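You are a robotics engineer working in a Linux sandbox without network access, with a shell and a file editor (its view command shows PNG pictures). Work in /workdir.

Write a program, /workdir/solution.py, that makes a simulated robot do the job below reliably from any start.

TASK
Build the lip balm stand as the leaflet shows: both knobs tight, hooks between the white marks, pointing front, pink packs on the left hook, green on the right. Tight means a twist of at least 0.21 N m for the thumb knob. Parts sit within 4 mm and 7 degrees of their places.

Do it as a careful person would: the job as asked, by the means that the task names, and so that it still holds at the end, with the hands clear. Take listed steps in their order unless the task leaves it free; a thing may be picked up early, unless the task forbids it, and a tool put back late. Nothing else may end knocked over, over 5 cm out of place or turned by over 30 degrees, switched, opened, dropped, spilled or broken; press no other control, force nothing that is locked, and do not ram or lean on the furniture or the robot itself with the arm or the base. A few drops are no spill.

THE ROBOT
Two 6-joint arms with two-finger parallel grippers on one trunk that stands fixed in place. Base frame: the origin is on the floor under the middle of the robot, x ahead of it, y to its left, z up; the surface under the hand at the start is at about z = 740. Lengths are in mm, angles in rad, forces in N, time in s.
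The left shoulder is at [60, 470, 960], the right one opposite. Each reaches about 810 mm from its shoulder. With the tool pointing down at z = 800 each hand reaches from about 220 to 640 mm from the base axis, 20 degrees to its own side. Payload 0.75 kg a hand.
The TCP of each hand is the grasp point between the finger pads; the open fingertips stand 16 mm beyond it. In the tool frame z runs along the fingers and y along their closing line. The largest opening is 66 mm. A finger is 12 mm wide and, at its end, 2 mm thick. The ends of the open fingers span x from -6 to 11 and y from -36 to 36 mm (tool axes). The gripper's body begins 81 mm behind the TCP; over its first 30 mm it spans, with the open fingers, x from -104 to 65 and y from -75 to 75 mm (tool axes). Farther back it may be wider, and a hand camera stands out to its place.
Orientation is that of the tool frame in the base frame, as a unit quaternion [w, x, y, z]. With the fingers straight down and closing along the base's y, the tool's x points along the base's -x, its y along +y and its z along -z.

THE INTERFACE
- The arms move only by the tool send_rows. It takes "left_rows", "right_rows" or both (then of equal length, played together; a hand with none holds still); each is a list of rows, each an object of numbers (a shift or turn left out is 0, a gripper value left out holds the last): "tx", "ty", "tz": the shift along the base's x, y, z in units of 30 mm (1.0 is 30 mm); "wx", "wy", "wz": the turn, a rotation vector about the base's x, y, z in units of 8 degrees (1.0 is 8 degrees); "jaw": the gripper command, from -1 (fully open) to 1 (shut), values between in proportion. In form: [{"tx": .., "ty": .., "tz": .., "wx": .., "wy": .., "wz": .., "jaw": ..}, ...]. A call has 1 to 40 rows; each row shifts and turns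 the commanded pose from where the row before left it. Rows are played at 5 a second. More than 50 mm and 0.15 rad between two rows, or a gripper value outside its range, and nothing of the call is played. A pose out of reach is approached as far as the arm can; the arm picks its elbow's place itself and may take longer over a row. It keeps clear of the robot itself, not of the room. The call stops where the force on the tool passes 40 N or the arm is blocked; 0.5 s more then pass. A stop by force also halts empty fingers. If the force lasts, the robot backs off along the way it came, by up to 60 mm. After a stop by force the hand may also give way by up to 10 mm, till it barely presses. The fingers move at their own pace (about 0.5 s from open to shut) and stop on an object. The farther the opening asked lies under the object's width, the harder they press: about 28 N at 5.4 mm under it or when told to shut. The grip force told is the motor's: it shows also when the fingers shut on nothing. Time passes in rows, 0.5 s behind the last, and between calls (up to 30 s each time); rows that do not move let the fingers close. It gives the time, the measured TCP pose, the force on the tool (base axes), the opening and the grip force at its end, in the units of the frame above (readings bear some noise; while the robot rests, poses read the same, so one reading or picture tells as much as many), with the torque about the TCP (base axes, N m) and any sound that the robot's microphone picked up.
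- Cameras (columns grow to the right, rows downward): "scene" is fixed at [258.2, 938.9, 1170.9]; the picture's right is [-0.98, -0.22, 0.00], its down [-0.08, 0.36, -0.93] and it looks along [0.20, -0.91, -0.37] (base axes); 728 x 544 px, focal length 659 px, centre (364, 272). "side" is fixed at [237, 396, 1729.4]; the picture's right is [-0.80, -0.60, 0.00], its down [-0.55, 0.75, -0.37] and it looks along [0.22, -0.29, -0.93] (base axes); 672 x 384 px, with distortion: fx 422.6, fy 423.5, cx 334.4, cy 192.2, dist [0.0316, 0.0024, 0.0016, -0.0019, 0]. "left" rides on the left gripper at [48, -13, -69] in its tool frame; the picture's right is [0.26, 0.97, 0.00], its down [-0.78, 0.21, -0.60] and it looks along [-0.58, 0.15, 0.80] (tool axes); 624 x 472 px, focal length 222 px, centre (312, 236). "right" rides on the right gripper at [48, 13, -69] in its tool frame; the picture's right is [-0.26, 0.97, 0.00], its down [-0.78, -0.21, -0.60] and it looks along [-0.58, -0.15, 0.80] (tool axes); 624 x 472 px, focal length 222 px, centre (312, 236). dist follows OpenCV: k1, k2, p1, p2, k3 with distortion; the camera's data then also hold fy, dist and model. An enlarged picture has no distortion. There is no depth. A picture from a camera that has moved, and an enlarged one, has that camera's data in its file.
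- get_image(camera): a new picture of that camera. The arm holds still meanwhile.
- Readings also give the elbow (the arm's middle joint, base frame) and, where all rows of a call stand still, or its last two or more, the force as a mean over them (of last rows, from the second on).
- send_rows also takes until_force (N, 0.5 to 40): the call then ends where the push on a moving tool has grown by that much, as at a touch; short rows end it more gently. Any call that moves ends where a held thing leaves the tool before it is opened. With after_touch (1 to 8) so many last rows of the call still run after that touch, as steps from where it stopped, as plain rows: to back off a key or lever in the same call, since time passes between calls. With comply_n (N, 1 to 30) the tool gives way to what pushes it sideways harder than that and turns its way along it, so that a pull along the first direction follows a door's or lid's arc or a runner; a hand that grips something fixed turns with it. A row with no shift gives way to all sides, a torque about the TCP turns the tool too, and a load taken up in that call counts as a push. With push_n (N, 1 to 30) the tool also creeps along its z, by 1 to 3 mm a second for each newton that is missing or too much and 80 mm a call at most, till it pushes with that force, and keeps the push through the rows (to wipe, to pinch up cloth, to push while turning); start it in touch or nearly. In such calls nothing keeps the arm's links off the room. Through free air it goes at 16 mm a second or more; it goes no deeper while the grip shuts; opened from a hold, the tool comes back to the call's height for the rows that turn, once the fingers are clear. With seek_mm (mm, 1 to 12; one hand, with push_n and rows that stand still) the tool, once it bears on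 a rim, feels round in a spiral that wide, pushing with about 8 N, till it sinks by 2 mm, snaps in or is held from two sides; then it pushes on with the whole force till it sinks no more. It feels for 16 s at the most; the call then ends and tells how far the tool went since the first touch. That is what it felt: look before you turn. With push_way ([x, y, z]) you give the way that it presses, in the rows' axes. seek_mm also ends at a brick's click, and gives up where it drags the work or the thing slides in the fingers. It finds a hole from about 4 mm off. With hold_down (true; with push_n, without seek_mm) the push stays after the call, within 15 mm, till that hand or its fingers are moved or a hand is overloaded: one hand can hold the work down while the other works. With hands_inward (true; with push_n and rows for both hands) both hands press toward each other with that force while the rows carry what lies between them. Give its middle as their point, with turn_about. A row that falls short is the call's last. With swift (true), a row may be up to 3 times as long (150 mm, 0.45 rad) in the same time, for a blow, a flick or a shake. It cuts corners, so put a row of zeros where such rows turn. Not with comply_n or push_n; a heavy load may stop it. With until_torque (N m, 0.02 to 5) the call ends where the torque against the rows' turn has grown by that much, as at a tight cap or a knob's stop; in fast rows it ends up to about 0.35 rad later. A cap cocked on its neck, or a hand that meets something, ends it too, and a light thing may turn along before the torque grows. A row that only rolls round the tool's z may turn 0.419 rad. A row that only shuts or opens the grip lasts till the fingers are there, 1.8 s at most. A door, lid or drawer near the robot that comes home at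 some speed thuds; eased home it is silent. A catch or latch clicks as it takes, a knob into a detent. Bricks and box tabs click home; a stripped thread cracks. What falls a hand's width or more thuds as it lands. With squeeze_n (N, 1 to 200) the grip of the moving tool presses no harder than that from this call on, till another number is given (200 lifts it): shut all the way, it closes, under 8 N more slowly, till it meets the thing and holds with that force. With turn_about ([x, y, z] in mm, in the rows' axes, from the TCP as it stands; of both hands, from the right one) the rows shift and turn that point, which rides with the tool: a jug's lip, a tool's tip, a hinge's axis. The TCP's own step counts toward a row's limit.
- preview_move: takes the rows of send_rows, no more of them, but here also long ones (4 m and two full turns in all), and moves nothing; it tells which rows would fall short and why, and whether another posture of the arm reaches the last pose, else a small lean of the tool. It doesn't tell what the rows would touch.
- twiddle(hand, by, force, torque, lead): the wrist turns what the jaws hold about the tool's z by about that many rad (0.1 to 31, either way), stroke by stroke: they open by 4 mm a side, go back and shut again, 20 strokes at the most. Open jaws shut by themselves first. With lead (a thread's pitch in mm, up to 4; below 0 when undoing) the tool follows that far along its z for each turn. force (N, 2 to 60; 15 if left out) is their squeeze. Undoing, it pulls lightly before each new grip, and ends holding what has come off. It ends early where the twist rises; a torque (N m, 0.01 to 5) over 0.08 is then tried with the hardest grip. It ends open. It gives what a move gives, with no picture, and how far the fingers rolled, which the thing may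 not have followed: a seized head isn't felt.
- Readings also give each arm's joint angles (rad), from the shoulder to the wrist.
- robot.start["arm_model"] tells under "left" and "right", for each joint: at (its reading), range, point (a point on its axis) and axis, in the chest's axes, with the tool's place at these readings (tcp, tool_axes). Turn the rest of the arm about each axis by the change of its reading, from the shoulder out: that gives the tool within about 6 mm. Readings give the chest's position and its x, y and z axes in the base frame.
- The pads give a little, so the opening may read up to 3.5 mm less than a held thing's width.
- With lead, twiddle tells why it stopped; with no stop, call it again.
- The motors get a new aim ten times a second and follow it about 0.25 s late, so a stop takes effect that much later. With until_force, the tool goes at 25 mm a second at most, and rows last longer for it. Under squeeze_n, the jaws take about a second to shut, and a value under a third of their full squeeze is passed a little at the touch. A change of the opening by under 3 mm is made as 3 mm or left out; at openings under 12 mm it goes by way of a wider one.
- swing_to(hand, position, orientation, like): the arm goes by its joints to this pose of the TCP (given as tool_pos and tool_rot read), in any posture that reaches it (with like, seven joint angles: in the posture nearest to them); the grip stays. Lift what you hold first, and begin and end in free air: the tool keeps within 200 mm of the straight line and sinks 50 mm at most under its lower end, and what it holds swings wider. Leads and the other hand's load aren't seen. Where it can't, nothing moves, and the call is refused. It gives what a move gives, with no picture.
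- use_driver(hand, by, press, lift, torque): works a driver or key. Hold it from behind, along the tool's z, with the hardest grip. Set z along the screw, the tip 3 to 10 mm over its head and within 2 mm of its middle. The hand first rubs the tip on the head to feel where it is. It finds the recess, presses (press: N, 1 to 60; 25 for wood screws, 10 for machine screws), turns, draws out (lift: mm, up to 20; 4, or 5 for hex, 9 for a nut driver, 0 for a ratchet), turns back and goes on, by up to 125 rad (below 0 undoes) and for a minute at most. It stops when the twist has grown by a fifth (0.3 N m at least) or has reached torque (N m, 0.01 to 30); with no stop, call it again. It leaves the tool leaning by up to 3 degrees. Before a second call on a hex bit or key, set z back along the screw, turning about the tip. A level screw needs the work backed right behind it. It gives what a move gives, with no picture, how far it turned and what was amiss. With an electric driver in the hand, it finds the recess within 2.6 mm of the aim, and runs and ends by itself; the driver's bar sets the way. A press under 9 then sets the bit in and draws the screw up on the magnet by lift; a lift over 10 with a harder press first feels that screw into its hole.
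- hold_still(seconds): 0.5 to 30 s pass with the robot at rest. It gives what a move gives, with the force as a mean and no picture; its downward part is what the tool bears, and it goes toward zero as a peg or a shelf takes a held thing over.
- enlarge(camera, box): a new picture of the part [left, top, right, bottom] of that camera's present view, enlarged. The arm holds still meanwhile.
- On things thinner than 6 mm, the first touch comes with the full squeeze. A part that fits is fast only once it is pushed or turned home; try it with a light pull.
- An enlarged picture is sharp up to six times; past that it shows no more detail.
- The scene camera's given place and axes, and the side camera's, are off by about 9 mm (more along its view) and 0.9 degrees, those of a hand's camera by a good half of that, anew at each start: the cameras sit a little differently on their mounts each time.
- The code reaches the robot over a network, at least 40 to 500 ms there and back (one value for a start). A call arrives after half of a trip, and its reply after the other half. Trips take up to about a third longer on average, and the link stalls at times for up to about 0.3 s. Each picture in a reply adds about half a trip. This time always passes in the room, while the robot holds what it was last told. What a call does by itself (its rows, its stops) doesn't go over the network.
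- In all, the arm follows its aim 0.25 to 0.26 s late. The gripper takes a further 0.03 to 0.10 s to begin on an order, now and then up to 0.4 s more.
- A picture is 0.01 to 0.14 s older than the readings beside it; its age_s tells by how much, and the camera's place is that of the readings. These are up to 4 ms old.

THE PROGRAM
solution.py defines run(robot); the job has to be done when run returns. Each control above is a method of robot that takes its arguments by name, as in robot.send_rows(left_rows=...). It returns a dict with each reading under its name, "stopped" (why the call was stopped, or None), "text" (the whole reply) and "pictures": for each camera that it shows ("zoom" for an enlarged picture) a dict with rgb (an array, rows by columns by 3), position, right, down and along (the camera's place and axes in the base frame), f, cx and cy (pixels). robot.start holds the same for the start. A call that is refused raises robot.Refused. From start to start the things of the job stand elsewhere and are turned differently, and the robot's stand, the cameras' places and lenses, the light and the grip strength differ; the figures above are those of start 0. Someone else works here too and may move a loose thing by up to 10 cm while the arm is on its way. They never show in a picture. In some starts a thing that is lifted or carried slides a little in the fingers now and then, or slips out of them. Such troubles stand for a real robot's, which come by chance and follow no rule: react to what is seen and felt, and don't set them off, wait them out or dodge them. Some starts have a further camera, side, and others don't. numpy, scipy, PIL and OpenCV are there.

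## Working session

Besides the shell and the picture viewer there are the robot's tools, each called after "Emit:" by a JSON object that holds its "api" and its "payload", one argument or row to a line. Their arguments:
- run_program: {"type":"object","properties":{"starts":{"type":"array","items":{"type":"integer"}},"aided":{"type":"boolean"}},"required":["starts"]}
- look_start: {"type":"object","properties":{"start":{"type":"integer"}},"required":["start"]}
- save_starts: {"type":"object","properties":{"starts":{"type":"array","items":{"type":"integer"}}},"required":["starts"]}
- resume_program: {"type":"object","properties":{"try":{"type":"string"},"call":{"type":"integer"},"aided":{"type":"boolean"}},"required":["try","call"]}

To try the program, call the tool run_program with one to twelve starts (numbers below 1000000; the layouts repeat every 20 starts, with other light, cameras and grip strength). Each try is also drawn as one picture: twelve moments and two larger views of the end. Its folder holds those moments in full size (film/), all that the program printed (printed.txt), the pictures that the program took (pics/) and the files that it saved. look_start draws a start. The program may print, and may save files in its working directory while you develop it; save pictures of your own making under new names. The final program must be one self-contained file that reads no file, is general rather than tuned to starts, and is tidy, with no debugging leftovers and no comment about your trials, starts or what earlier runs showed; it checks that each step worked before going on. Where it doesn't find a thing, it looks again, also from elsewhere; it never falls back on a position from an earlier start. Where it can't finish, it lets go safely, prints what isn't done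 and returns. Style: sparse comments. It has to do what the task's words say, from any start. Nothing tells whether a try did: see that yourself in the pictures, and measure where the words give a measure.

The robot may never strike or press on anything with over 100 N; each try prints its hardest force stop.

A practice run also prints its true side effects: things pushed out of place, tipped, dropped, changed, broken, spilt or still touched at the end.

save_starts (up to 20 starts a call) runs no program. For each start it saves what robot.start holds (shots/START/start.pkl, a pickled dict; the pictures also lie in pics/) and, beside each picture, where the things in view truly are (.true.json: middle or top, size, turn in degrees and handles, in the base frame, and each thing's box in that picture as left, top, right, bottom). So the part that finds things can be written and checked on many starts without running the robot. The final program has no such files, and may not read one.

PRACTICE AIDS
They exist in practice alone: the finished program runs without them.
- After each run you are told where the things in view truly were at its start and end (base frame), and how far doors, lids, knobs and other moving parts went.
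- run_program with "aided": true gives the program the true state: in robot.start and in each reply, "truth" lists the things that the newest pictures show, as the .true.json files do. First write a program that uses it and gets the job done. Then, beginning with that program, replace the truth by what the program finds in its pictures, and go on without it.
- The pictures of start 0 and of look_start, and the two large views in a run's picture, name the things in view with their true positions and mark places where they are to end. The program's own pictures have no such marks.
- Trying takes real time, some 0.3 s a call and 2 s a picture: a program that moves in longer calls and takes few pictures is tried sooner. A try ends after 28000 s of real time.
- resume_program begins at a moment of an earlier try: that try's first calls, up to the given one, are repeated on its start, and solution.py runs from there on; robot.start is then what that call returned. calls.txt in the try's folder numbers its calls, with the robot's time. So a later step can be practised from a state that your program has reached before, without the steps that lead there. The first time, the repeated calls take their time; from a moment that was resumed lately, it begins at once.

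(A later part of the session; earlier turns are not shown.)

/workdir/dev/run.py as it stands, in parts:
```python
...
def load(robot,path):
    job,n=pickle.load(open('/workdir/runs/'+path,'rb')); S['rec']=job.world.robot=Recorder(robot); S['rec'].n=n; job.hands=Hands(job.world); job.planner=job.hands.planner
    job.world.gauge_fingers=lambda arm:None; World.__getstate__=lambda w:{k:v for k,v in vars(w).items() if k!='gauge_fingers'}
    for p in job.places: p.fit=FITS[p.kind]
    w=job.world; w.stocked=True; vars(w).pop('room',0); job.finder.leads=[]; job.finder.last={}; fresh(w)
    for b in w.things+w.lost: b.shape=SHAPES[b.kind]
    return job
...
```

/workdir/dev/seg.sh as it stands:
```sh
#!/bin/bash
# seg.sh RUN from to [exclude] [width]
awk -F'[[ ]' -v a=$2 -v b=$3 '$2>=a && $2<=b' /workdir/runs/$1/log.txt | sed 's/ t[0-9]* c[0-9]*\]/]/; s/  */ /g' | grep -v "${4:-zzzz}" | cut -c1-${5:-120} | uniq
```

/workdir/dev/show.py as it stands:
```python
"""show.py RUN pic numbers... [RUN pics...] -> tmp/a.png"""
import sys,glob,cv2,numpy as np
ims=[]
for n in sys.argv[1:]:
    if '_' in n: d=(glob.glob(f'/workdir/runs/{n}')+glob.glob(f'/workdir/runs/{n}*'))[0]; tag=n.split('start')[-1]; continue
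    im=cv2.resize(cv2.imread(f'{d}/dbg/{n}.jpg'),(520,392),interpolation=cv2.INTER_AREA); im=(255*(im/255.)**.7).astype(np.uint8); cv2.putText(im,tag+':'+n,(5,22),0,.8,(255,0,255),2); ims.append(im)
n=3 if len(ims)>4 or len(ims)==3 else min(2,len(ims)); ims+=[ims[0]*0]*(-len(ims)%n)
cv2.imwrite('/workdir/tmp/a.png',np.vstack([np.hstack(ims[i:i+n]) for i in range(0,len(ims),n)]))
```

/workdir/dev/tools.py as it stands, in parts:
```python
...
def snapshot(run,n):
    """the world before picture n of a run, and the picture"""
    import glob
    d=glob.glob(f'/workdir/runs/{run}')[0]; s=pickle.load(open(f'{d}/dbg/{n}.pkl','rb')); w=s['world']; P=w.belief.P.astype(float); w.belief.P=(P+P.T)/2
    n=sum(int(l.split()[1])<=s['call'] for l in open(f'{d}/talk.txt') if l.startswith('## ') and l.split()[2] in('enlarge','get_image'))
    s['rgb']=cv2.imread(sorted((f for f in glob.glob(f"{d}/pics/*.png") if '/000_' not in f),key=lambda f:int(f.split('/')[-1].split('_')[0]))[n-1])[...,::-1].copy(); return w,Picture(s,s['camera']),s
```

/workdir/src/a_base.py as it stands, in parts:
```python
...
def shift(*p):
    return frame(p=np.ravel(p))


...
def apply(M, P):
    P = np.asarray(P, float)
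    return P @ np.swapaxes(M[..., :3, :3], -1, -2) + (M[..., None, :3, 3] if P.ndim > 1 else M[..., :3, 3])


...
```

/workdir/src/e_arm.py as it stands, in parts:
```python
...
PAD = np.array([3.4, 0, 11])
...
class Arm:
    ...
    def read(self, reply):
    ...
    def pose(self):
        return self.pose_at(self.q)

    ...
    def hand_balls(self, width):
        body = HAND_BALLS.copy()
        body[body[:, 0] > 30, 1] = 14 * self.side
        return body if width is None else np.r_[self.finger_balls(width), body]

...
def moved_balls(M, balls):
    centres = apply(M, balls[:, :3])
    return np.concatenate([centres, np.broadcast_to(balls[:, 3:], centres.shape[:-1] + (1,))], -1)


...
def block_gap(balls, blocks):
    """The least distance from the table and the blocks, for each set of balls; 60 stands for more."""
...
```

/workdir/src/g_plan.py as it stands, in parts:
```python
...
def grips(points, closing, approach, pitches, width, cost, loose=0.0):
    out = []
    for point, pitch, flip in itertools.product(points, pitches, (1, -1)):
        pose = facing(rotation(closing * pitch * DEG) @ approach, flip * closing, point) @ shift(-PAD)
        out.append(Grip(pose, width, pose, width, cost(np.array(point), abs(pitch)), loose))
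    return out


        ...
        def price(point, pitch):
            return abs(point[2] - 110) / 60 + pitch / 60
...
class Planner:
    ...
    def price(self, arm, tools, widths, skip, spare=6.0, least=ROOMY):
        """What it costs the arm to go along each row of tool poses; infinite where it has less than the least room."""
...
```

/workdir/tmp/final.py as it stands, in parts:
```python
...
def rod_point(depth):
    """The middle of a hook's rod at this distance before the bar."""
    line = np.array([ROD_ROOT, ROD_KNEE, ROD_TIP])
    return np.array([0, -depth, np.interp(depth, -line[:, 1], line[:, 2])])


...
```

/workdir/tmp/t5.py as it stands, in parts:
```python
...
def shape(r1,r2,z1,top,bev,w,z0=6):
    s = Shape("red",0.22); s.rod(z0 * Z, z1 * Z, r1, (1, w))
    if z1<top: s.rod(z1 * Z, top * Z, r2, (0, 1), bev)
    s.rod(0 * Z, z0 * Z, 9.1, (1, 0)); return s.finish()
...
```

```bash
cd /workdir; dev/seg.sh 043_start43 1044 1120 zzzz 170 | head -60; python3 dev/show.py 043_start43 250 252 253 254 255 256
```

```text
[1044] pic251 left x6.0 bar q0.85 n116 z0.7 d[-0.4 0.1 -0.6 | 0.0 0.2 0.1]
[1044] pic251 left x6.0 hook q0.64 n105 z2.3 d[0.1 0.2 0.3 | 0.0 -0.1 -0.0]
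[1044] pic251 left x6.0 green q0.66 n156 z1.0 d[0.0 -0.3 0.3 | 0.2 0.3 -0.2]
[1045] pic252 scene x4.1 bar q0.78 n28 z1.2 d[0.2 0.0 -0.1 | -0.0 -0.1 -0.1]
[1045] pic252 scene x4.1 hook q0.69 n59 z2.4 d[0.3 -0.1 0.4 | -0.0 0.1 0.1]
[1045] pic252 scene x4.1 green q0.86 n215 z1.3 d[0.2 0.3 -0.1 | 0.1 0.2 0.3]
[1045] survey green sigma [0.1 0.2 0.1 | 0.2 0.1 0.2] abs[0.2 2.3 0.5] rel[-0.8 -0.1 0.5]
[1048] settle right [1.1 0.6 0.9 | 0.1 -0.2 0.3]
[1049] pic253 left x6.0 bar q0.86 n117 z0.5 d[0.1 -0.2 0.1 | -0.1 0.1 0.1]
[1049] pic253 left x6.0 hook q0.64 n105 z1.6 d[0.0 0.1 0.2 | 0.1 0.0 -0.0]
[1049] pic253 left x6.0 green q0.65 n165 z0.7 d[-0.0 0.1 0.2 | -0.0 0.1 -0.2]
[1049] survey green sigma [0.4 0.2 0.3 | 0.2 0.2 0.3] abs[0.5 2. 0.2] rel[-0.7 -0.3 0.4]
[1050] grip right 12.1 -> 12.2
[1052] pic254 left x6.0 bar q0.86 n111 z0.8 d[0.5 -0.3 0.6 | -0.2 0.1 0.1]
[1052] pic254 left x6.0 hook q0.65 n100 z1.8 d[0.1 0.2 0.4 | 0.2 0.0 -0.1]
[1052] pic254 left x6.0 green q0.65 n156 z1.3 d[-0.8 0.0 -1.3 | 0.1 -3.0 -1.7]
[1053] pic255 scene x3.7 bar q0.75 n130 z3.2 d[-1.1 -0.1 -0.0 | -0.2 -0.0 0.3]
[1053] pic255 scene x3.7 hook q0.71 n155 z1.5 d[0.1 0.1 0.4 | 0.1 0.0 -0.2]
[1053] pic255 scene x3.7 green q0.87 n244 z2.1 d[-0.7 -0.3 -0.2 | -0.0 0.6 -0.2]
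[1053] survey green sigma [0.1 0.1 0.1 | 0.2 0.1 0.2] abs[-0.1 2.2 0.4] rel[-1.3 -0.3 0.3]
[1053] MISFIT front green pack [-0.7 0.7 0.4 | -2.7 0.2 0.3]
[1053] CHECKPOINT 11 call 1053
[1054] pic256 left x6.0 bar q0.85 n193 z2.7 d[-0.0 -0.0 -0.3 | 0.0 -0.0 0.1]
[1054] pic256 left x6.0 hook q0.76 n163 z0.4 d[-0.0 -0.0 0.0 | -0.1 -0.2 -0.0]
[1054] survey hook sigma [0.1 0.1 0.1 | 0.3 0.2 0.1] abs[ 1.1 2.3 -0.3] rel[ 1.2 -0.1 -0.8]
[1054] MISFIT left hook [-0.3 0.3 -0.2 | 0.9 -0.2 0.0]
[1055] pic257 scene x5.4 bar q0.75 n128 z1.3 d[-0.0 0.1 -0.0 | -0.0 -0.0 0.0]
[1055] pic257 scene x5.4 hook q0.77 n201 z1.1 d[0.1 0.0 0.3 | -0.1 -0.2 -0.1]
[1055] survey hook sigma [0.1 0.2 0.1 | 0.2 0.1 0.2] abs[ 1.1 2.6 -0. ] rel[ 1.3 0.1 -0.5]
[1055] MISFIT right hook [-0.5 -0.0 0.3 | 1.2 -0.7 0.4]
[1056] pic258 right x2.8 bar q0.68 n120 z0.7 d[-0.1 0.2 -0.1 | 0.1 -0.0 -0.0]
[1056] pic258 right x2.8 hook q0.70 n44 z1.1 d[-0.2 0.0 0.2 | -0.0 -0.0 -0.0]
[1056] pic258 right x2.8 pink q0.78 n153 z0.3 d[-0.5 0.1 -0.0 | -0.1 -0.0 -0.4]
[1057] pic259 left x5.8 bar q0.87 n202 z1.6 d[-0.0 -0.0 -0.1 | 0.0 0.0 0.0]
[1057] pic259 left x5.8 hook q0.76 n161 z0.8 d[0.0 -0.0 -0.0 | -0.0 0.0 -0.1]
[1057] pic259 left x5.8 pink q0.64 n116 z1.1 d[-0.1 -0.9 -0.3 | 0.2 -0.1 0.2]
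[1057] survey pink sigma [0.1 0.3 0.1 | 0.4 0.2 0.2] abs[-0.1 0.4 0.7] rel[-1.2 -1.9 1. ]
[1057] MISFIT rear pink pack [0.9 -0.6 0.8 | -3.4 -1.3 0.6]
[1058] pic260 right x1.8 bar q0.78 n137 z1.6 d[-0.0 -0.1 -0.1 | 0.0 -0.0 0.1]
[1058] pic260 right x1.8 hook q0.68 n154 z3.0 d[-0.4 -0.2 0.8 | -0.1 -0.1 -0.1]
[1058] pic260 right x1.8 green q0.56 n191 z2.2 d[0.9 0.0 -0.1 | 0.1 -3.1 0.9]
[1058] pic260 right x1.8 green q0.81 n193 z1.3 d[-2.0 0.1 -0.5 | -1.2 -9.9 1.9]
[1059] pic261 left x6.0 bar q0.85 n121 z0.7 d[0.0 0.0 -0.0 | -0.0 0.0 0.0]
[1059] pic261 left x6.0 hook q0.56 n98 z1.2 d[0.0 0.0 -0.0 | -0.0 0.1 -0.2]
[1059] pic261 left x6.0 green q0.70 n183 z1.4 d[0.1 -0.5 -0.1 | -0.1 0.0 0.0]
[1059] survey green sigma [0.1 0.2 0.1 | 0.2 0.1 0.2] abs[0.4 2.3 0.9] rel[-1. -0.8 1.1]
[1059] MISFIT rear green pack [0.6 2.2 0.6 | -3.0 0.9 -10.2]
[1059] plan green None
[1059] CORRECT rear green pack False
[1060] pic262 left x5.6 bar q0.86 n202 z0.9 d[0.0 -0.0 -0.0 | 0.0 0.0 0.0]
[1060] pic262 left x5.6 hook q0.73 n154 z0.2 d[0.0 -0.0 0.0 | -0.0 0.0 -0.0]
[1060] pic262 left x5.6 pink q0.70 n294 z0.5 d[0.0 0.2 -0.4 | 0.1 -0.1 -0.0]
[1060] survey pink sigma [0.5 0.2 0.3 | 0.2 0.2 0.3] abs[-0. 1.9 0.6] rel[-1.1 -0.5 0.8]
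[1060] MISFIT front pink pack [-0.5 0.1 0.8 | -2.7 -0.3 0.1]
[1061] pic263 left x6.0 bar q0.86 n110 z0.6 d[0.0 0.0 -0.0 | -0.0 0.0 0.0]
[1061] pic263 left x6.0 hook q0.60 n99 z1.0 d[0.0 0.1 -0.0 | 0.0 0.0 -0.1]
[1061] pic263 left x6.0 green q0.68 n157 z0.9 d[0.2 -0.0 0.2 | 0.5 -0.3 -0.1]
[1062] pic264 scene x3.7 bar q0.78 n139 z0.6 d[0.0 0.0 -0.0 | -0.0 -0.0 0.0]
[1062] pic264 scene x3.7 hook q0.69 n162 z0.7 d[0.0 -0.0 0.1 | -0.0 -0.0 -0.0]
[1062] pic264 scene x3.7 green q0.88 n244 z2.0 d[-0.5 0.0 -0.1 | -0.1 0.7 0.0]
```

View /workdir/tmp/a.png

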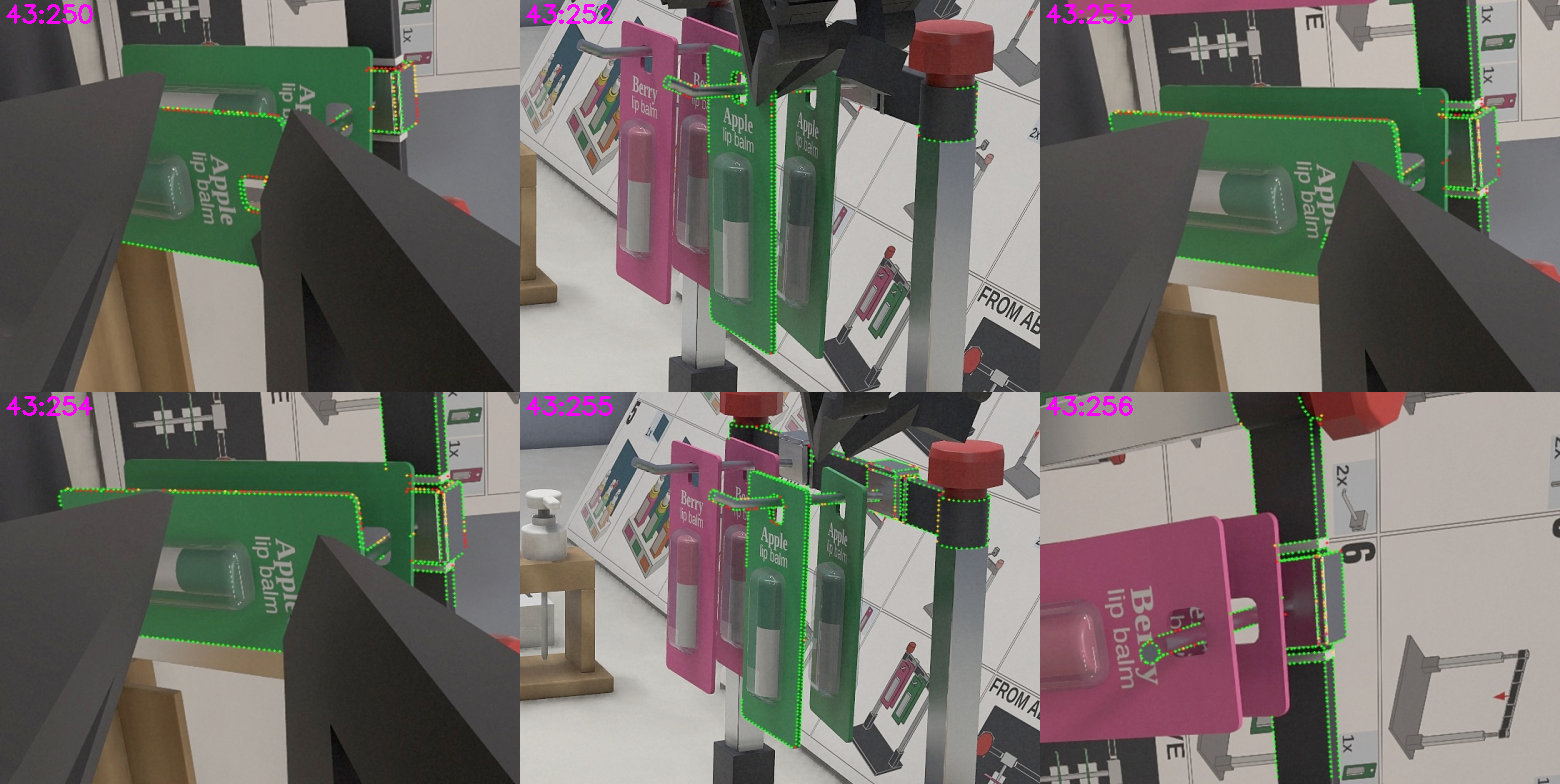

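```bash
cd /workdir; python3 dev/show.py 043_start43 225 233 234 237 247 249; python3 - <<'E'
import pickle,sys
sys.path[:0]=['dev','src']
from tools import *
for n in range(224,262):
    try: s=pickle.load(open(f'runs/043_start43/dbg/{n}.pkl','rb'))
    except Exception as e: continue
    print(n,s['call'],[(np.round(t['centre']).tolist(),t.get('yaw')) for t in s['truth'] or [] if t['name']=='lip balm pack' and t['centre'][2]>880 and t['centre'][0]>450 and t['centre'][1]<30])
E
```

```text
224 980 [([516.0, 17.0, 904.0], -84.0)]
225 981 [([516.0, 17.0, 904.0], -84.0)]
226 983 [([516.0, 17.0, 904.0], -84.0)]
227 984 [([516.0, 17.0, 904.0], -84.0)]
228 985 [([516.0, 17.0, 904.0], -84.0)]
229 987 [([516.0, 17.0, 904.0], -84.0)]
230 992 [([516.0, 17.0, 904.0], -84.0)]
231 1001 [([516.0, 17.0, 904.0], -84.0)]
232 1002 [([516.0, 17.0, 904.0], -84.0)]
233 1005 [([516.0, 17.0, 904.0], -84.0)]
234 1006 [([516.0, 17.0, 904.0], -84.0)]
235 1007 [([516.0, 17.0, 904.0], -84.0)]
236 1008 [([516.0, 17.0, 904.0], -84.0)]
237 1010 [([516.0, 17.0, 904.0], -84.0)]
238 1012 [([516.0, 17.0, 904.0], -84.0)]
239 1014 [([516.0, 17.0, 904.0], -84.0)]
240 1018 [([516.0, 17.0, 904.0], -84.0)]
241 1021 [([518.0, 17.0, 904.0], -94.0)]
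242 1023 [([518.0, 17.0, 904.0], -94.0)]
243 1024 [([518.0, 17.0, 904.0], -94.0)]
244 1026 [([518.0, 17.0, 904.0], -94.0)]
245 1031 [([518.0, 17.0, 904.0], -94.0)]
246 1032 [([518.0, 17.0, 904.0], -94.0)]
247 1034 [([518.0, 17.0, 904.0], -94.0)]
248 1035 [([518.0, 17.0, 904.0], -94.0)]
249 1040 [([518.0, 17.0, 904.0], -94.0)]
250 1042 [([518.0, 17.0, 904.0], -94.0)]
251 1044 [([518.0, 17.0, 904.0], -94.0), ([488.0, 13.0, 909.0], -84.0)]
252 1045 [([518.0, 17.0, 904.0], -94.0), ([488.0, 13.0, 909.0], -84.0)]
253 1049 [([518.0, 17.0, 904.0], -94.0), ([489.0, 14.0, 907.0], -84.0)]
254 1052 [([518.0, 17.0, 904.0], -94.0), ([487.0, 14.0, 905.0], -84.0)]
255 1053 [([518.0, 17.0, 904.0], -94.0), ([487.0, 14.0, 905.0], -84.0)]
256 1054 [([518.0, 17.0, 904.0], -94.0), ([487.0, 14.0, 905.0], -84.0)]
257 1055 [([518.0, 17.0, 904.0], -94.0), ([487.0, 14.0, 905.0], -84.0)]
258 1056 [([518.0, 17.0, 904.0], -94.0), ([487.0, 14.0, 905.0], -84.0)]
259 1057 [([518.0, 17.0, 904.0], -94.0), ([487.0, 14.0, 905.0], -84.0)]
260 1058 [([518.0, 17.0, 904.0], -94.0), ([487.0, 14.0, 905.0], -84.0)]
261 1059 [([518.0, 17.0, 904.0], -94.0), ([487.0, 14.0, 905.0], -84.0)]
```

View /workdir/tmp/a.png

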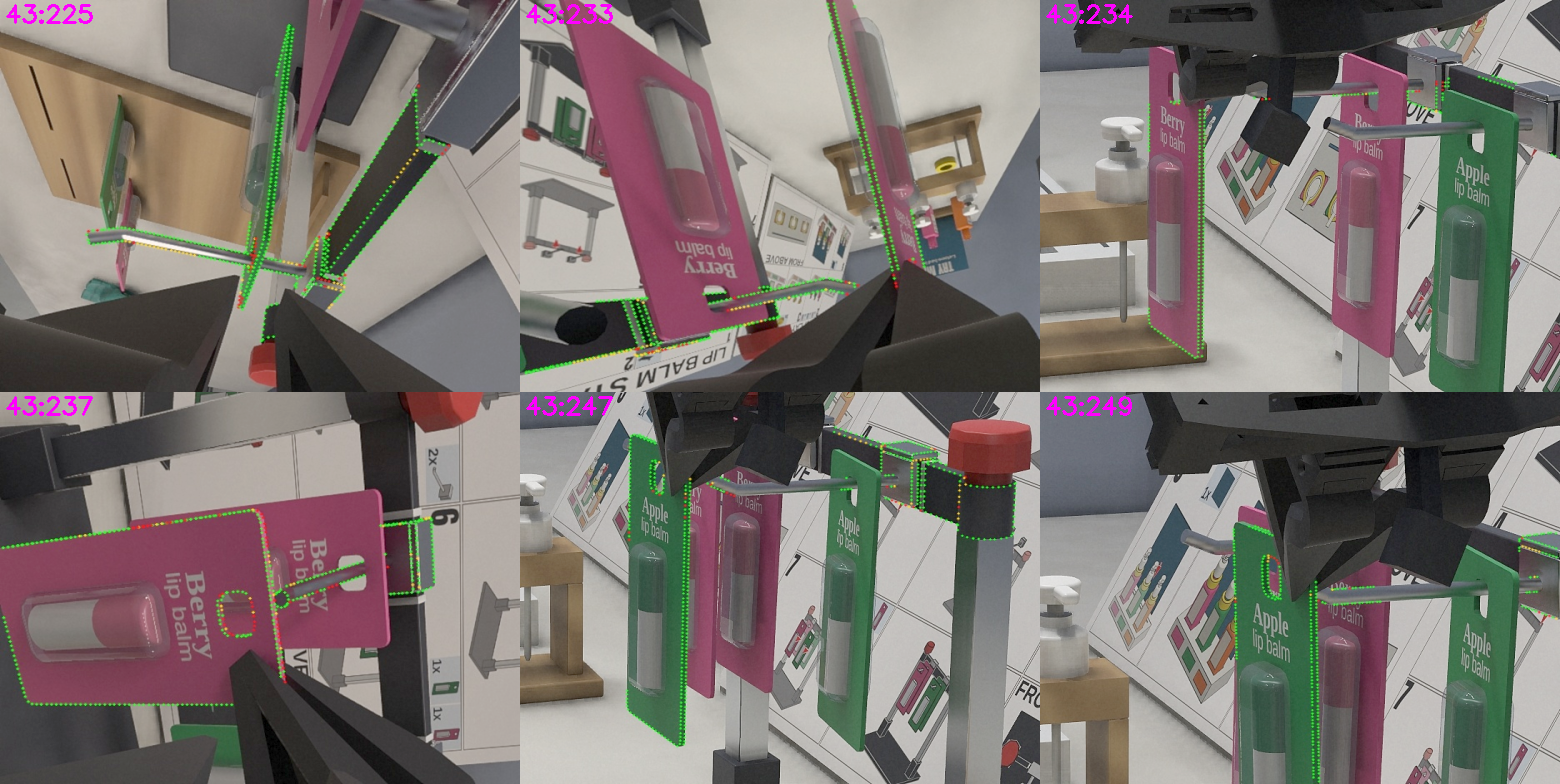

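```bash
cd /workdir; export OMP_NUM_THREADS=1; sed -n 1,140p src/e_arm.py; cat > tmp/s43.py <<'E'
import pickle,sys
sys.path[:0]=['dev','src']
from tools import *
w,p,s=snapshot('043_start43',240)
arm=w.arms[1]; part=arm.load
for b in w.things:
    if b.parent in w.arms: continue
    bl=[(b.pose@M,h) for M,h in b.shape.blocks]
    print(b.kind,b.pose[:3,3].round(),[round(float(block_gap(moved_balls(arm.pose@shift(0,0,-k),arm.hand_balls(wd)),bl)),1) for wd,k in ((2,0),(8,0),(12.2,0),(12.2,10),(12.2,20),(12.2,45))])
w,p,s=snapshot('043_start43',261)
pl=Planner(w)
part=[b for b in w.all('green') if b.pose[0,3]>500][0]
goal=part.parent.pose@shift(0,0,-3.9)@shift(rod_point(28)-HOLE)
g=pl.grips['green']; here,there=part.pose@g.pose,goal@g.pose
tools=np.stack([here @ BACK, here @ shift(0, 0, -20), here, there, there @ BACK], 1)
for arm in w.arms:
  for least in (ROOMY,TIGHT):
    for name,t in (('all',tools),('there',tools[:,3:]),('here',tools[:,:3])):
        c=pl.price(arm,t,g.width,[part],least=least)+g.cost+g.loose
        k=np.argsort(c)[:3]; print(arm.hand,least,name,np.isfinite(c).sum(),[(round(c[i],1),apply(g.pose[i],PAD).round().tolist(),g.pose[i,:3,2].round(1).tolist()) for i in k if np.isfinite(c[i])])
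E
python3 tmp/s43.py
```

```text
import heapq
from d_vision import *

# ---------------------------------------------------------------- the arms

# Balls (x, y, z, radius) that fill a finger, with y from its tip's inner edge, and the rest of the hand.
FINGER_BALLS = np.array([[x, (16 - z) * 0.094 + r, z, r] for z, r, xs in [
    (15, 1.1, (-0.5, 3.6, 7.8)), (11, 1.8, (-1.3, 3.3, 7.9)), (5.5, 2.8, (-2.2, 3, 8)), (-2, 4.1, (-3.5, 2.3, 8.2)),
    (-12, 5.9, (-5, 1.6, 8.4)), (-24, 8, (-7, 8.6)), (-38, 11, (-9, 14)), (-52, 12.5, (-13, 2, 17)), (-68, 13, (-9, 10))]
    for x in xs])
HAND_BALLS = np.array(
    [[x, y, -90, 14] for x in (-10, 10) for y in np.linspace(-63, 63, 7)]
    + [[x, y, z, 6] for x in (-17, 17) for y in (-71, 71) for z in (-83, -97)]
    + [[x, y, -97, 12] for x in (-22, 23) for y in (-30, 0, 30)]
    + [[57, 0, -83, 16], [36, 0, -88, 9], [-6, 0, -120, 30], [-48, 0, -125, 16]]
    + [[x, y, z, 23] for x, z in ((-94, -115), (-74, -124)) for y in (-6, 6)]
    + [[0, 0, -160, 36], [0, 0, -200, 38]], float) + [0, 0, 0, 4]
LIMB_RADIUS = 42.0
PAD = np.array([3.4, 0, 11])
# For each joint: the lead that overcomes its friction, its give per N m, its sag per N m of weight and its play.
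BAND = np.array([1.5, 20, 7.5, 2, 3, 2.5]) / 1000
GIVE = np.array([23, 3.8, 4.4, 12.8, 27, 96]) / 1000
SAG = np.array([0, -2.7, -1.9, -8, -6.5, 0]) / 1000
PLAY = np.array([0.8, 0.8, 1.2, 2, 2, 2]) / 1000
DRIFT, WANDER = np.array([1.5, 4, 3.5, 2.5, 3, 3.5]) / 1000, np.array([1, 2.3, 2.4, 2, 3, 2]) / 1000


def hand_shape(side):
    s = Shape()
    s.box([-34, -77, -103], [36, 77, -77], weight=0)
    s.box([52, side * 14 - 14, -98], [73, side * 14 + 14, -76], weight=0)
    s.box([-115, -24, -142], [-30, 24, -95], weight=0)
    s.box([-35, -28, -230], [28, 28, -100], weight=0)
    return s.finish()


class Arm:
    """One arm. Postures are joint readings; the belief holds how its base and joints truly differ from them."""

    def __init__(self, world, hand):
        self.world, self.belief, self.hand = world, world.belief, hand
        start = world.robot.start
        self.chain, self.side = Chain(start, hand), -1 if hand == "left" else 1
        self.shape = hand_shape(self.side)
        self.base = Body(self.belief)
        self.base.place(None, shift(self.chain.shoulder), [7, 5, 1.5, 0.003, 0.003, 0.005])
        self.offsets, self.play = self.belief.grow(6), self.belief.grow(6)
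        self.belief.reset(self.offsets, np.diag(OFFSETS ** 2))
        self.q = np.full(6, 99.0)
        self.read(start)
        self.camera = Camera(self.belief, start, hand, self)
        self.load, self.hold, self.ahead, self.servo = None, None, [], Belief()
        self.slip, self.bias, self.band = (self.servo.grow(6) for _ in range(3))
        self.servo.reset(self.band, np.diag((0.2 * BAND) ** 2))
        self.resume(0.003)

    def read(self, reply):
        # The joints are told more coarsely than the tool's place.
        q = np.array(reply[self.hand + "_joint angles"])[Chain.JOINTS]
        M, J = self.chain.jacobian(q)
        fine = J[:3].T @ np.linalg.solve(J[:3] @ J[:3].T + 4e4 * np.eye(3), reply[self.hand + "_tool_pos"] - M[:3, 3])
        last, self.q, self.width = self.q, q + fine, reply[self.hand + "_width"]
        self.twist = -np.array(reply[self.hand + "_torque"]) @ M[:3, 2]
        self.belief.fade(self.play, np.exp(-np.abs(self.q - last).max() / 0.6), PLAY)

    def errors(self, x=None):
        x = self.belief.x if x is None else x
        return nudge(self.base.local, x[self.base.part]) @ inverse(self.base.local), x[self.offsets] + x[self.play]

    def state(self, x):
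        base, offsets = self.errors(x)
        M, by_joint = self.chain.jacobian(self.q + offsets)
        J = np.zeros((6, len(x)))
        J[:, self.base.part] = lever(M[:3, 3] - self.chain.shoulder)
        J[:, self.offsets] = J[:, self.play] = by_joint
        return base @ M, J

    def pose_at(self, Q, x=None):
        base, offsets = self.errors(x)
        return base @ self.chain.pose(Q + offsets)

    @property
    def pose(self):
        return self.pose_at(self.q)

    def solve(self, M):
        base, offsets = self.errors()
        return self.chain.solve(inverse(base) @ M) - offsets

    def finger_balls(self, width):
        return np.concatenate([FINGER_BALLS * [1, s, 1, 1] + [0, s * width / 2, 0, 0] for s in (-1, 1)])

    def hand_balls(self, width):
        body = HAND_BALLS.copy()
        body[body[:, 0] > 30, 1] = 14 * self.side
        return body if width is None else np.r_[self.finger_balls(width), body]

    def limbs(self, Q):
        """Shoulder, elbow and wrist."""
        base, offsets = self.errors()
        links = self.chain.links(Q + offsets, 3)
        elbow, wrist = apply(base @ links[1], self.chain.elbow), apply(base @ links[2], self.chain.wrist)
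        return self.chain.shoulder + 0 * elbow, elbow, wrist

    def limb_balls(self, Q):
        shoulder, elbow, wrist = (p[..., None, :] for p in self.limbs(Q))
        t = np.linspace(0.16, 1, 7)[:, None]
        limb = np.concatenate([wrist + t * (elbow - wrist), elbow + t * (shoulder - elbow)], -2)
        return np.concatenate([limb, np.full(limb.shape[:-1] + (1,), LIMB_RADIUS)], -1)

    def balls(self, Q, width):
        """Balls that fill the arm, the hand and its load."""
        hand = np.r_[self.hand_balls(width), self.world.load_balls(self)]
        return np.concatenate([moved_balls(self.pose_at(Q), hand), self.limb_balls(Q)], -2)

    def finger_solids(self):
        return [solid for s, name in ((-1, "fingera"), (1, "fingerb"))
                for solid in carried(SHAPES[name].solids, shift(0, s * self.width / 2, 0))]

    def solids(self, x):
        """What of this arm may hide things from a camera."""
        out, joints = carried(self.shape.solids + self.finger_solids(), self.pose_at(self.q, x)), self.limbs(self.q)
        for a, b in zip(joints, joints[1:]):
            planes = np.c_[np.r_[np.eye(3), -np.eye(3)], [-32, -32, -norm(b - a) - 25, -32, -32, -25]]
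            out += carried([planes], facing(b - a, np.cross(Z, b - a), a))
        return out

    def sag(self, q):
        """How far the command has to lie beyond the joints for them to bear the arm's weight."""
        links = np.array(self.chain.links(q))
        axes = (links[:, :3, :3] @ self.chain.axes[:, :, None])[..., 0]
        points = (links[:, :3, :3] @ self.chain.points[:, :, None])[..., 0] + links[:, :3, 3]
        masses = [(5.4, points[2], 2), (5.4, points[4], 3), (9.1, apply(links[5] @ self.chain.home, [-9, 0, -110]), 6)]
        return SAG * sum(weight * (np.cross(p - points, -Z) * axes).sum(1) * (np.arange(6) < joints) / 1000
                         for weight, p, joints in masses)

    def send(self, aims, width=None, **options):
        rows = []
        for aim in aims:
            for step in between(self.aim, aim, 49, 0.44 if options.get("swift") else 0.148):
foot [512.  61. 740.] [60.0, 60.0, 60.0, 60.0, 60.0, 60.0]
block [ 481. -159.  740.] [60.0, 60.0, 60.0, 60.0, 60.0, 60.0]
rack [421. 443. 740.] [60.0, 60.0, 60.0, 60.0, 60.0, 60.0]
hook [545.  22. 963.] [2.7, 1.4, 0.5, 4.4, 7.7, 20.3]
hook [537. 106. 962.] [7.4, 7.4, 7.4, 16.5, 26.3, 51.0]
pink [505.  97. 848.] [15.6, 13.0, 11.2, 15.4, 19.7, 33.9]
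green [516.  19. 848.] [1.8, -0.1, -1.6, 2.6, 7.2, 19.3]
green [ 421. -117.  745.] [60.0, 60.0, 60.0, 60.0, 60.0, 60.0]
knob [533. 161. 962.] [60.0, 60.0, 60.0, 60.0, 60.0, 60.0]
knob [550. -34. 963.] [0.7, 0.7, 0.7, 2.9, 6.7, 11.9]
post [532. 162. 752.] [60.0, 60.0, 60.0, 60.0, 60.0, 60.0]
bar [541.  63. 942.] [19.7, 19.7, 19.6, 21.9, 24.7, 30.9]
post [552. -33. 752.] [17.2, 17.2, 17.2, 16.6, 18.0, 28.1]
left 0.8 all 0 []
left 0.8 there 4 [(np.float64(0.8), [-16.0, 0.0, 104.0], [0.5, 0.0, -0.9]), (np.float64(1.6), [-16.0, 0.0, 104.0], [0.5, 0.0, -0.9]), (np.float64(2.2), [-16.0, 0.0, 104.0], [0.7, 0.0, -0.7])]
left 0.8 here 0 []
left -1.5 all 1 [(np.float64(2.8), [-16.0, 0.0, 104.0], [0.5, 0.0, -0.9])]
left -1.5 there 6 [(np.float64(0.7), [-16.0, 0.0, 104.0], [0.5, 0.0, -0.9]), (np.float64(1.3), [-16.0, 0.0, 104.0], [0.5, 0.0, -0.9]), (np.float64(1.4), [16.0, 0.0, 104.0], [0.5, 0.0, -0.9])]
left -1.5 here 1 [(np.float64(2.8), [-16.0, 0.0, 104.0], [0.5, 0.0, -0.9])]
right 0.8 all 0 []
right 0.8 there 0 []
right 0.8 here 3 [(np.float64(2.0), [20.0, 0.0, 55.0], [-1.0, 0.0, -0.0]), (np.float64(2.1), [20.0, 0.0, 28.0], [-1.0, 0.0, -0.0]), (np.float64(2.2), [20.0, 0.0, 55.0], [-1.0, 0.0, -0.0])]
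right -1.5 all 0 []
right -1.5 there 0 []
right -1.5 here 8 [(np.float64(1.6), [20.0, 0.0, 55.0], [-1.0, 0.0, -0.0]), (np.float64(1.6), [20.0, 0.0, 28.0], [-1.0, 0.0, -0.0]), (np.float64(1.7), [20.0, 0.0, 55.0], [-1.0, 0.0, -0.0])]
```

```bash
cd /workdir; export OMP_NUM_THREADS=1; sed -n 140,310p src/e_arm.py; grep -n "^def gap" -A8 src/a_base.py; grep -n "^def spin" -A6 src/a_base.py; grep -n "^def block_gap" -A16 src/*.py | cut -d- -f3-
```

```text
            for step in between(self.aim, aim, 49, 0.44 if options.get("swift") else 0.148):
                d = gap(self.aim, step) / np.repeat([30, 8 * DEG], 3)
                rows.append(dict(zip(("tx", "ty", "tz", "wx", "wy", "wz"), map(float, d))))
                self.aim = step
        if width is not None:
            rows = [dict(row, jaw=float(1 - np.clip(width, 0, 66) / 33)) for row in rows]
        for k in range(0, len(rows), 40):
            reply = self.world.call("send_rows", **{self.hand + "_rows": rows[k:k + 40]}, **options)
            stopped = reply["stopped"] or "out of reach" in reply["text"]
            if stopped:
                self.resume()
            if self.load and ("left the tool" in (reply["stopped"] or "") or self.width < 0.45 * self.hold.width - 0.5):
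                part, self.load = self.load, None
                part.place(None, part.pose, np.zeros(6))
                raise Missing(part, "has slipped out")
            if stopped:
                return False
        return True

    def by_slip(self):
        """How the joints' targets change with a shift of the commanded pose and a turn in its own axes."""
        M, J = self.chain.jacobian(self.q)
        return np.linalg.solve(J, block_diag(np.eye(3), M[:3, :3]))

    def resume(self, doubt=0.012):
        """The robot doesn't tell its commanded pose; at the start and after a stop it is reckoned from the joints."""
        self.aim, self.sense, self.learnt = self.chain.pose(self.q + self.sag(self.q)), np.zeros(6), self.q
        A = np.linalg.inv(self.by_slip())
        self.servo.reset(self.slip, A @ np.diag((0.6 * BAND + doubt) ** 2) @ A.T)
        self.servo.reset(self.bias, np.diag(DRIFT ** 2))

    def learn(self):
        """Corrects that reckoning, and the leads, from where the joints have come to rest in free air."""
        servo, moved = self.servo, self.q - self.learnt
        servo.fade(self.bias, np.exp(-np.abs(moved).max() / 0.3), DRIFT)
        servo.P[self.bias, self.bias] += np.diag((0.4 * DRIFT) ** 2)
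        A = np.c_[-self.by_slip(), np.eye(6), np.diag(self.sense)]
        noise = np.diag(WANDER ** 2 + (0.5 * BAND) ** 2 * (self.sense == 0))
        miss, spread = self.chain.solve(self.aim) - self.lead(self.q), A @ servo.P @ A.T + noise
        gain = servo.P @ A.T @ np.linalg.inv(spread + noise * max(0, miss @ np.linalg.solve(spread, miss) / 8 - 1))
        servo.x, servo.P = servo.x + gain @ miss, servo.P - gain @ A @ servo.P
        slip, self.learnt = servo.x[self.slip].copy(), self.q
        self.aim, servo.x[self.slip] = nudge(self.aim, np.r_[slip[:3], self.aim[:3, :3] @ slip[3:]]), 0

    def lead(self, q):
        return q + self.sag(q) + self.servo.x[self.bias] + (BAND + self.servo.x[self.band]) * self.sense

    def drive(self, path, width=None, force=0 * Z, point=PAD, **options):
        """Goes through these postures, leading each joint by its friction and by its share of a force at point."""
        aims, last = [], self.q
        for q, F in zip(path, np.broadcast_to(force, (len(path), 3))):
            moving = np.abs(q - last) > 0.001
            self.sense, last = np.where(moving, np.sign(q - last), self.sense), np.where(moving, q, last)
            M, J = self.chain.jacobian(q)
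            wrench = np.r_[F, np.cross(M[:3, :3] @ point, F)]
            aims.append(self.chain.pose(self.lead(q) + GIVE * (J.T @ wrench) / 1000))
        return self.send(aims, width, **options)

    def line(self, M, step=8.0, **options):
        path = self.solve(np.array(between(self.pose, M, step, step / 200)))
        if not self.chain.follows(np.r_[[self.q], path]):
            raise Trouble("the straight way is out of reach")
        self.world.make_room(self, path)
        return self.drive(path, **options)

    def settle(self, M, point=PAD, tolerance=1.0, rounds=3):
        """Brings the hand to M in free air, judged at this point of the tool's frame."""
        if norm(gap(self.pose, M) * np.repeat([1, 100], 3)) > 7:
            self.line(M, 6)
        for _ in range(rounds):
            miss, q = gap(self.pose @ shift(point), M @ shift(point)), self.solve(M)
            if norm(miss[:3]) < tolerance and norm(miss[3:]) < tolerance / 70:
                break
            self.learnt = self.q
            self.drive([q, q])
            self.learn()

    def grip(self, width, **options):
        self.send([self.aim] * 3, width, **options)

    def spaced(self, corners, step):
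        """Postures along straight joint moves through corners, at most step mm of the hand's way apart."""
        out = [corners[0]]
        for a, b in zip(corners, corners[1:]):
            M = self.chain.pose(np.linspace(a, b, 9))
            way = max(max(norm(d[:3]), 300 * norm(d[3:])) for d in map(gap, M, M[1:]))
            out += list(np.linspace(a, b, int(8 * way / step) + 2)[1:])
        return np.array(out)

    def paced(self, corners, clearance):
        """One posture for each row: slow at the corners and near things, fast in the open."""
        path = []
        for ends in zip(corners, corners[1:]):
            Q = self.spaced(ends, 5)
            k, last = 0, len(Q) - 1
            speed = np.clip(0.15 * clearance(Q) + 1, 1.5, 6 if self.load else 8.5)
            speed[[0, -1]] = 1.5
            away = np.abs(np.arange(len(Q)) - np.arange(len(Q))[:, None])
            speed = np.sqrt(speed ** 2 + 4 * away).min(1)
            while k < last:
                k = min(last, k + speed[int(k)])
                path.append(Q[0] + (Q[-1] - Q[0]) * k / last)
        return path


def moved_balls(M, balls):
    centres = apply(M, balls[:, :3])
    return np.concatenate([centres, np.broadcast_to(balls[:, 3:], centres.shape[:-1] + (1,))], -1)


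def ball_gap(a, b):
    """The least distance between two sets of balls, for each set in a."""
    pa, pb = a[..., :3].astype(np.float32), np.swapaxes(b[..., :3], -1, -2).astype(np.float32)
    square = (pa * pa).sum(-1)[..., None] + (pb * pb).sum(-2)[..., None, :] - 2 * pa @ pb
    return ((np.sqrt(np.maximum(square, 0)) - b[..., None, :, 3].astype(np.float32)).min(-1) - a[..., 3]).min(-1)


def block_gap(balls, blocks):
    """The least distance from the table and the blocks, for each set of balls; 60 stands for more."""
    flat = balls.reshape(-1, 4).astype(np.float32)
    least = np.minimum(flat[:, 2] - TABLE, 60 + flat[:, 3])
    points, low, high = np.ascontiguousarray(flat[:, :3].T), flat[:, :3].min(0) - 100, flat[:, :3].max(0) + 100
    for pose, half in blocks:
        extent = np.abs(pose[:3, :3]) @ half
        if (pose[:3, 3] + extent > low).all() and (pose[:3, 3] - extent < high).all():
            back = inverse(pose)[:3].astype(np.float32)
            d = np.abs(back[:, :3] @ points + back[:, 3:]) - half[:, None].astype(np.float32)
            inside = np.minimum(d.max(0), 0)
            np.maximum(d, 0, out=d)
            least = np.minimum(least, np.sqrt((d * d).sum(0)) + inside)
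    return (least - flat[:, 3]).reshape(balls.shape[:-1]).min(-1)


def route(arm, start, goal, clearance, margin=22.0):
    """A way in joint space that keeps the margin, or as much of it as its ends have; None if there is none."""
    ends, rng = np.array([start, goal]), np.random.default_rng(0)
    have, poses = clearance(ends) - 1.5, arm.pose_at(ends)
    probes = np.array([[0, 0, 0], [0, 120, -90], [-120, 0, -90.0]])

    def free(Q):
        away = norm(apply(arm.pose_at(Q), probes)[:, None] - apply(poses, probes)).max(-1)
        return clearance(Q) >= np.minimum(margin, (have + 0.15 * np.maximum(away - 10, 0)).min(1))

    if free(arm.spaced(ends, 14)).all():
        return ends
    near = [shift(0, 0, up) @ M @ shift(0, 0, -back) for M in poses for up in (0, 40, 100, 180) for back in (0, 40, 100)]
    mixed = start + rng.uniform(-0.1, 1.1, (260, 6)) * (goal - start) + rng.normal(0, 0.25, (260, 6)) - [0, 0.15, 0, 0, 0, 0]
    nodes = np.r_[arm.solve(np.array(near)), mixed]
    nodes = nodes[arm.chain.slack(nodes) > 0]
    nodes = np.r_[ends, nodes[free(nodes)]] if len(nodes) else ends
    cost = norm((nodes[:, None] - nodes) * [500, 500, 350, 170, 200, 150])
    queue, before, checks = [(0.0, 0.0, 0, 0)], {}, 0
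    while queue and 1 not in before and checks < 900:
        _, spent, node, parent = heapq.heappop(queue)
        if node in before:
            continue
        checks += 1
        if node == parent or free(arm.spaced(nodes[[parent, node]], 14)).all():
            before[node] = parent
            for other in set(range(len(nodes))) - set(before):
                total = spent + cost[node, other] + 30
                heapq.heappush(queue, (total + 1.5 * cost[other, 1] - 1e4 * (other == 1), total, other, node))
    if 1 not in before:
        return None
    chain = [1]
    while chain[-1]:
        chain.append(before[chain[-1]])
    return nodes[chain[::-1]]
91:def gap(A, B):
92-    """The nudge that takes A to B."""
93-    return np.r_[B[:3, 3] - A[:3, 3], turn_of(B[:3, :3] @ A[:3, :3].T)]
94-
95-
96-def lever(r):
97-    """Carries a nudge over to a point that lies r further on."""
98-    A = np.eye(6)
99-    A[:3, 3:] = -skew(r)
68:def spin(v, about=(0, 0, 0)):
69-    R = rotation(v)
70-    return frame(R, about - R @ about)
71-
72-
73-def inverse(M):
74-    out = np.zeros_like(M)
src/e_arm.py:257:def block_gap(balls, blocks):
    """The least distance from the table and the blocks, for each set of balls; 60 stands for more."""
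    flat = balls.reshape(-1, 4).astype(np.float32)
    least = np.minimum(flat[:, 2] - TABLE, 60 + flat[:, 3])
    points, low, high = np.ascontiguousarray(flat[:, :3].T), flat[:, :3].min(0) - 100, flat[:, :3].max(0) + 100
    for pose, half in blocks:
        extent = np.abs(pose[:3, :3]) @ half
        if (pose[:3, 3] + extent > low).all() and (pose[:3, 3] - extent < high).all():
            back = inverse(pose)[:3].astype(np.float32)
            d = np.abs(back[:, :3] @ points + back[:, 3:]) - half[:, None].astype(np.float32)
            inside = np.minimum(d.max(0), 0)
            np.maximum(d, 0, out=d)
            least = np.minimum(least, np.sqrt((d * d).sum(0)) + inside)
    return (least - flat[:, 3]).reshape(balls.shape[:-1]).min(-1)


def route(arm, start, goal, clearance, margin=22.0):
```

```bash
cd /workdir; dev/seg.sh 043_start48 705 770 "pic" 200 | head -50; dev/seg.sh 043_start52 760 775 "pic" 200
```

```text
[713] grip left 42 -> 42.4
[715] survey foot sigma [0.5 0.4 0.4 | 0.2 0.1 0.3] abs[ 6.7 -5.8 0.1]
[715] DRAGGED [485.8 184.3 740.1] -131.4
[715] DRAG [485.8 184.3 740.1] -131.4 ('left', array([-98., 30., 62.]), array([ 0.6, 0.6, -0.5]), '[414.1 166.6 739.9] -108.7')
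[715] TROUBLE no free way for the left arm | travel < drag < draw_foot < advance
[716] grip left 50.4 -> 50.4
[717] DRAG [485.8 184.3 740.1] -131.4 ('left', array([-98., 30., 62.]), array([ 0.6, 0.6, -0.5]), '[414.1 166.6 739.9] -108.7')
[719] travel left [571. 283. 834.] err [0.6 -1.8 0.9 | 0.1 -0.2 -0.1]
[720] survey foot sigma [0.2 0.5 0.2 | 0.1 0.2 0.1] abs[ 6.7 -5.3 0.1]
[722] settle left [-1.2 0.9 -0.5 | -0.2 -0.1 0.2]
[723] grip left 30 -> 30.4
[737] STOP send_rows stopped in row 2 (left hand): the arm was blocked (hand on something outside); the commanded pose is now the measured one 
[739] grip left 42 -> 41.7
[742] survey foot sigma [0.2 0.5 0.3 | 0.1 0.2 0.1] abs[ 3.3 -3.9 0.1]
[742] DRAGGED [482.3 186.2 740.1] -131.0
[742] DRAG [482.3 186.2 740.1] -131.0 ('left', array([-98., 30., 62.]), array([ 0.6, 0.6, -0.5]), '[410.7 168.1 739.9] -108.3')
[743] travel left [562. 286. 831.] err [-3.9 -1.0 -2.9 | -0.2 0.6 -0.5]
[744] survey foot sigma [0.2 0.5 0.2 | 0.1 0.2 0.1] abs[ 3.2 -4. 0.1]
[745] settle left [0.8 0.8 0.7 | 0.1 -0.4 -0.0]
[746] grip left 30 -> 29.7
[760] STOP send_rows stopped in row 2 (left hand): the arm was blocked (hand on something outside); the commanded pose is now the measured one 
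[762] grip left 42 -> 42.0
[765] survey foot sigma [0.2 0.5 0.3 | 0.1 0.2 0.1] abs[ 1. -3.5 0.1]
[765] DRAGGED [477.1 187.6 740.1] -129.6
[765] DRAG [477.1 187.6 740.1] -129.6 ('left', array([-98., 30., 62.]), array([ 0.6, 0.6, -0.5]), '[406. 167.7 739.9] -106.9')
[766] travel left [554. 289. 830.] err [-3.6 -1.1 -3.1 | -0.2 0.4 -0.5]
[767] survey foot sigma [0.2 0.4 0.2 | 0.1 0.2 0.1] abs[ 1. -3.6 0.1]
[768] settle left [0.9 1.6 -0.7 | 0.3 0.2 0.1]
[769] grip left 30 -> 30.0
[767] grip right 43 -> 43.5
[769] survey knob sigma [0.1 0.3 0.2 | 0.3 0.2 0.1] abs[ 8.8 6.3 -0. ] rel[ 1.1 0.6 -0. ]
[769] left -0.2 twist [np.float64(0.01), np.float64(-0.04)]
[769] settle right [0.1 0.7 0.6 | -0.1 -0.3 -0.4]
[770] grip right 0 -> 30.8
```

```bash
cd /workdir; grep -n "DRAG\|PLACE\|STOP\|TROUBLE" runs/043_start48/log.txt | cut -c1-200; grep -n "STOP" -B6 -A6 runs/043_start52/log.txt | grep -v pic | cut -c1-200; python3 - <<'E'
import re
L=open('/workdir/runs/043_start48/calls.txt').read().split('\n')
for l in L[720:742]: print(l[:230])
E
```

```text
226:[73 t116 c35] PLACE left post 4.1
270:[97 t161 c40] PLACE right post 2.1
316:[132 t231 c45] PLACE cross bar 2.3
373:[168 t303 c53] PLACE right knob 1.3
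537:[348 t579 c64] PLACE left knob 2.5
787:[651 t1079 c81] DRAG [529.3 208.1 740.3] 170.5 ('left', array([98., 30., 62.]), array([-0.7,  0.3, -0.6]), '[510.9 155.8 740. ] -161.4')
796:[672 t1133 c89] DRAGGED [509.8 155.8 740. ] -163.6
797:[672 t1133 c90] DRAG [509.8 155.8 740. ] -163.6 ('left', array([98., 30., 62.]), array([-0.6,  0.6, -0.5]), '[497.1 129.  739.9] -154.5')
806:[687 t1158 c90] DRAGGED [499.7 134.  739.9] -156.5
807:[687 t1158 c91] DRAG [499.7 134.  739.9] -156.5 ('left', array([-98.,  30.,  62.]), array([-0.8,  0.3, -0.5]), '[488.2 178.4 740.1] -126.5')
816:[715 t1203 c92] DRAGGED [485.8 184.3 740.1] -131.4
817:[715 t1203 c93] DRAG [485.8 184.3 740.1] -131.4 ('left', array([-98.,  30.,  62.]), array([ 0.6,  0.6, -0.5]), '[414.1 166.6 739.9] -108.7')
818:[715 t1203 c97] TROUBLE no free way for the left arm | travel < drag < draw_foot < advance
820:[717 t1212 c97] DRAG [485.8 184.3 740.1] -131.4 ('left', array([-98.,  30.,  62.]), array([ 0.6,  0.6, -0.5]), '[414.1 166.6 739.9] -108.7')
826:[737 t1248 c98] STOP send_rows stopped in row 2 (left hand): the arm was blocked (hand on something outside); the commanded pose is now the measured one 
831:[742 t1253 c98] DRAGGED [482.3 186.2 740.1] -131.0
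832:[742 t1253 c99] DRAG [482.3 186.2 740.1] -131.0 ('left', array([-98.,  30.,  62.]), array([ 0.6,  0.6, -0.5]), '[410.7 168.1 739.9] -108.3')
838:[760 t1280 c99] STOP send_rows stopped in row 2 (left hand): the arm was blocked (hand on something outside); the commanded pose is now the measured one 
843:[765 t1286 c99] DRAGGED [477.1 187.6 740.1] -129.6
844:[765 t1286 c100] DRAG [477.1 187.6 740.1] -129.6 ('left', array([-98.,  30.,  62.]), array([ 0.6,  0.6, -0.5]), '[406.  167.7 739.9] -106.9')
867:[800 t1338 c103] DRAGGED [443.4 165.2 739.9] -130.3
868:[800 t1338 c103] DRAG [443.4 165.2 739.9] -130.3 ('left', array([98., 30., 62.]), array([ 0.8,  0.3, -0.5]), '[489.1 161.8 740. ] -100.2')
877:[822 t1377 c104] DRAGGED [496.9 153.4 740. ] -106.1
878:[822 t1377 c104] DRAG [496.9 153.4 740. ] -106.1 ('left', array([-98.,  30.,  62.]), array([ 0.8,  0.3, -0.5]), '[454.2 140.9 739.9] -83.6')
887:[843 t1416 c105] DRAGGED [454.1 140.4 739.9] -86.5
888:[843 t1416 c106] DRAG [454.1 140.4 739.9] -86.5 None
889:[843 t1416 c115] PLACE left hook 12.3
974:[924 t1557 c125] PLACE right hook 6.5
1081:[991 t1670 c140] PLACE rear pink pack 1.0
1137:[1021 t1720 c145] PLACE rear green pack 1.3
1189:[1055 t1778 c150] PLACE front pink pack 1.6
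1241:[1089 t1839 c156] PLACE front green pack 1.2
211-[66 t100 c32]  survey post sigma [1.1 0.3 0.7 | 0.2 0.2 0.3] abs[ 9.1  3.3 -0.1]
212-[69 t104 c32]  settle left [-0.3 -0.2 0.6 | -0.1 -0.1 -0.1]
213-[71 t106 c32]  settle left [-3.0 1.2 -1.7 | 0.1 0.4 0.2]
214-[72 t107 c32]  settle left [0.5 -0.3 0.2 | -0.0 0.0 0.2]
215-[73 t108 c32]  grip left 0 -> 15.4
216:[74 t110 c32] STOP send_rows stopped in row 5 (left hand): the held thing left the tool; the commanded pose is now the measured one 
217-[74 t110 c32] TROUBLE the post has slipped out | send < drive < line < lift < fetch < mount < advance
218-[75 t112 c32]  grip left 14 -> 14.0
221-[78 t120 c32]  travel left [ 438.  417. 1018.] err [-1.1 -0.1 0.5 | 0.3 -0.4 -0.1]
721 1227.2 s send_rows
722 1228.5 s send_rows
723 1230.1 s send_rows
724 1231.4 s send_rows
725 1232.6 s send_rows
726 1233.9 s send_rows
727 1235.1 s send_rows
728 1236.4 s send_rows
729 1237.6 s send_rows
730 1238.8 s send_rows
731 1240.0 s send_rows
732 1241.3 s send_rows
733 1242.5 s send_rows
734 1243.7 s send_rows
735 1245.0 s send_rows
736 1246.2 s send_rows
737 1247.7 s send_rows
738 1249.5 s send_rows
739 1251.1 s send_rows
740 1253.3 s send_rows
741 1253.7 s enlarge
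742 1254.4 s enlarge
```

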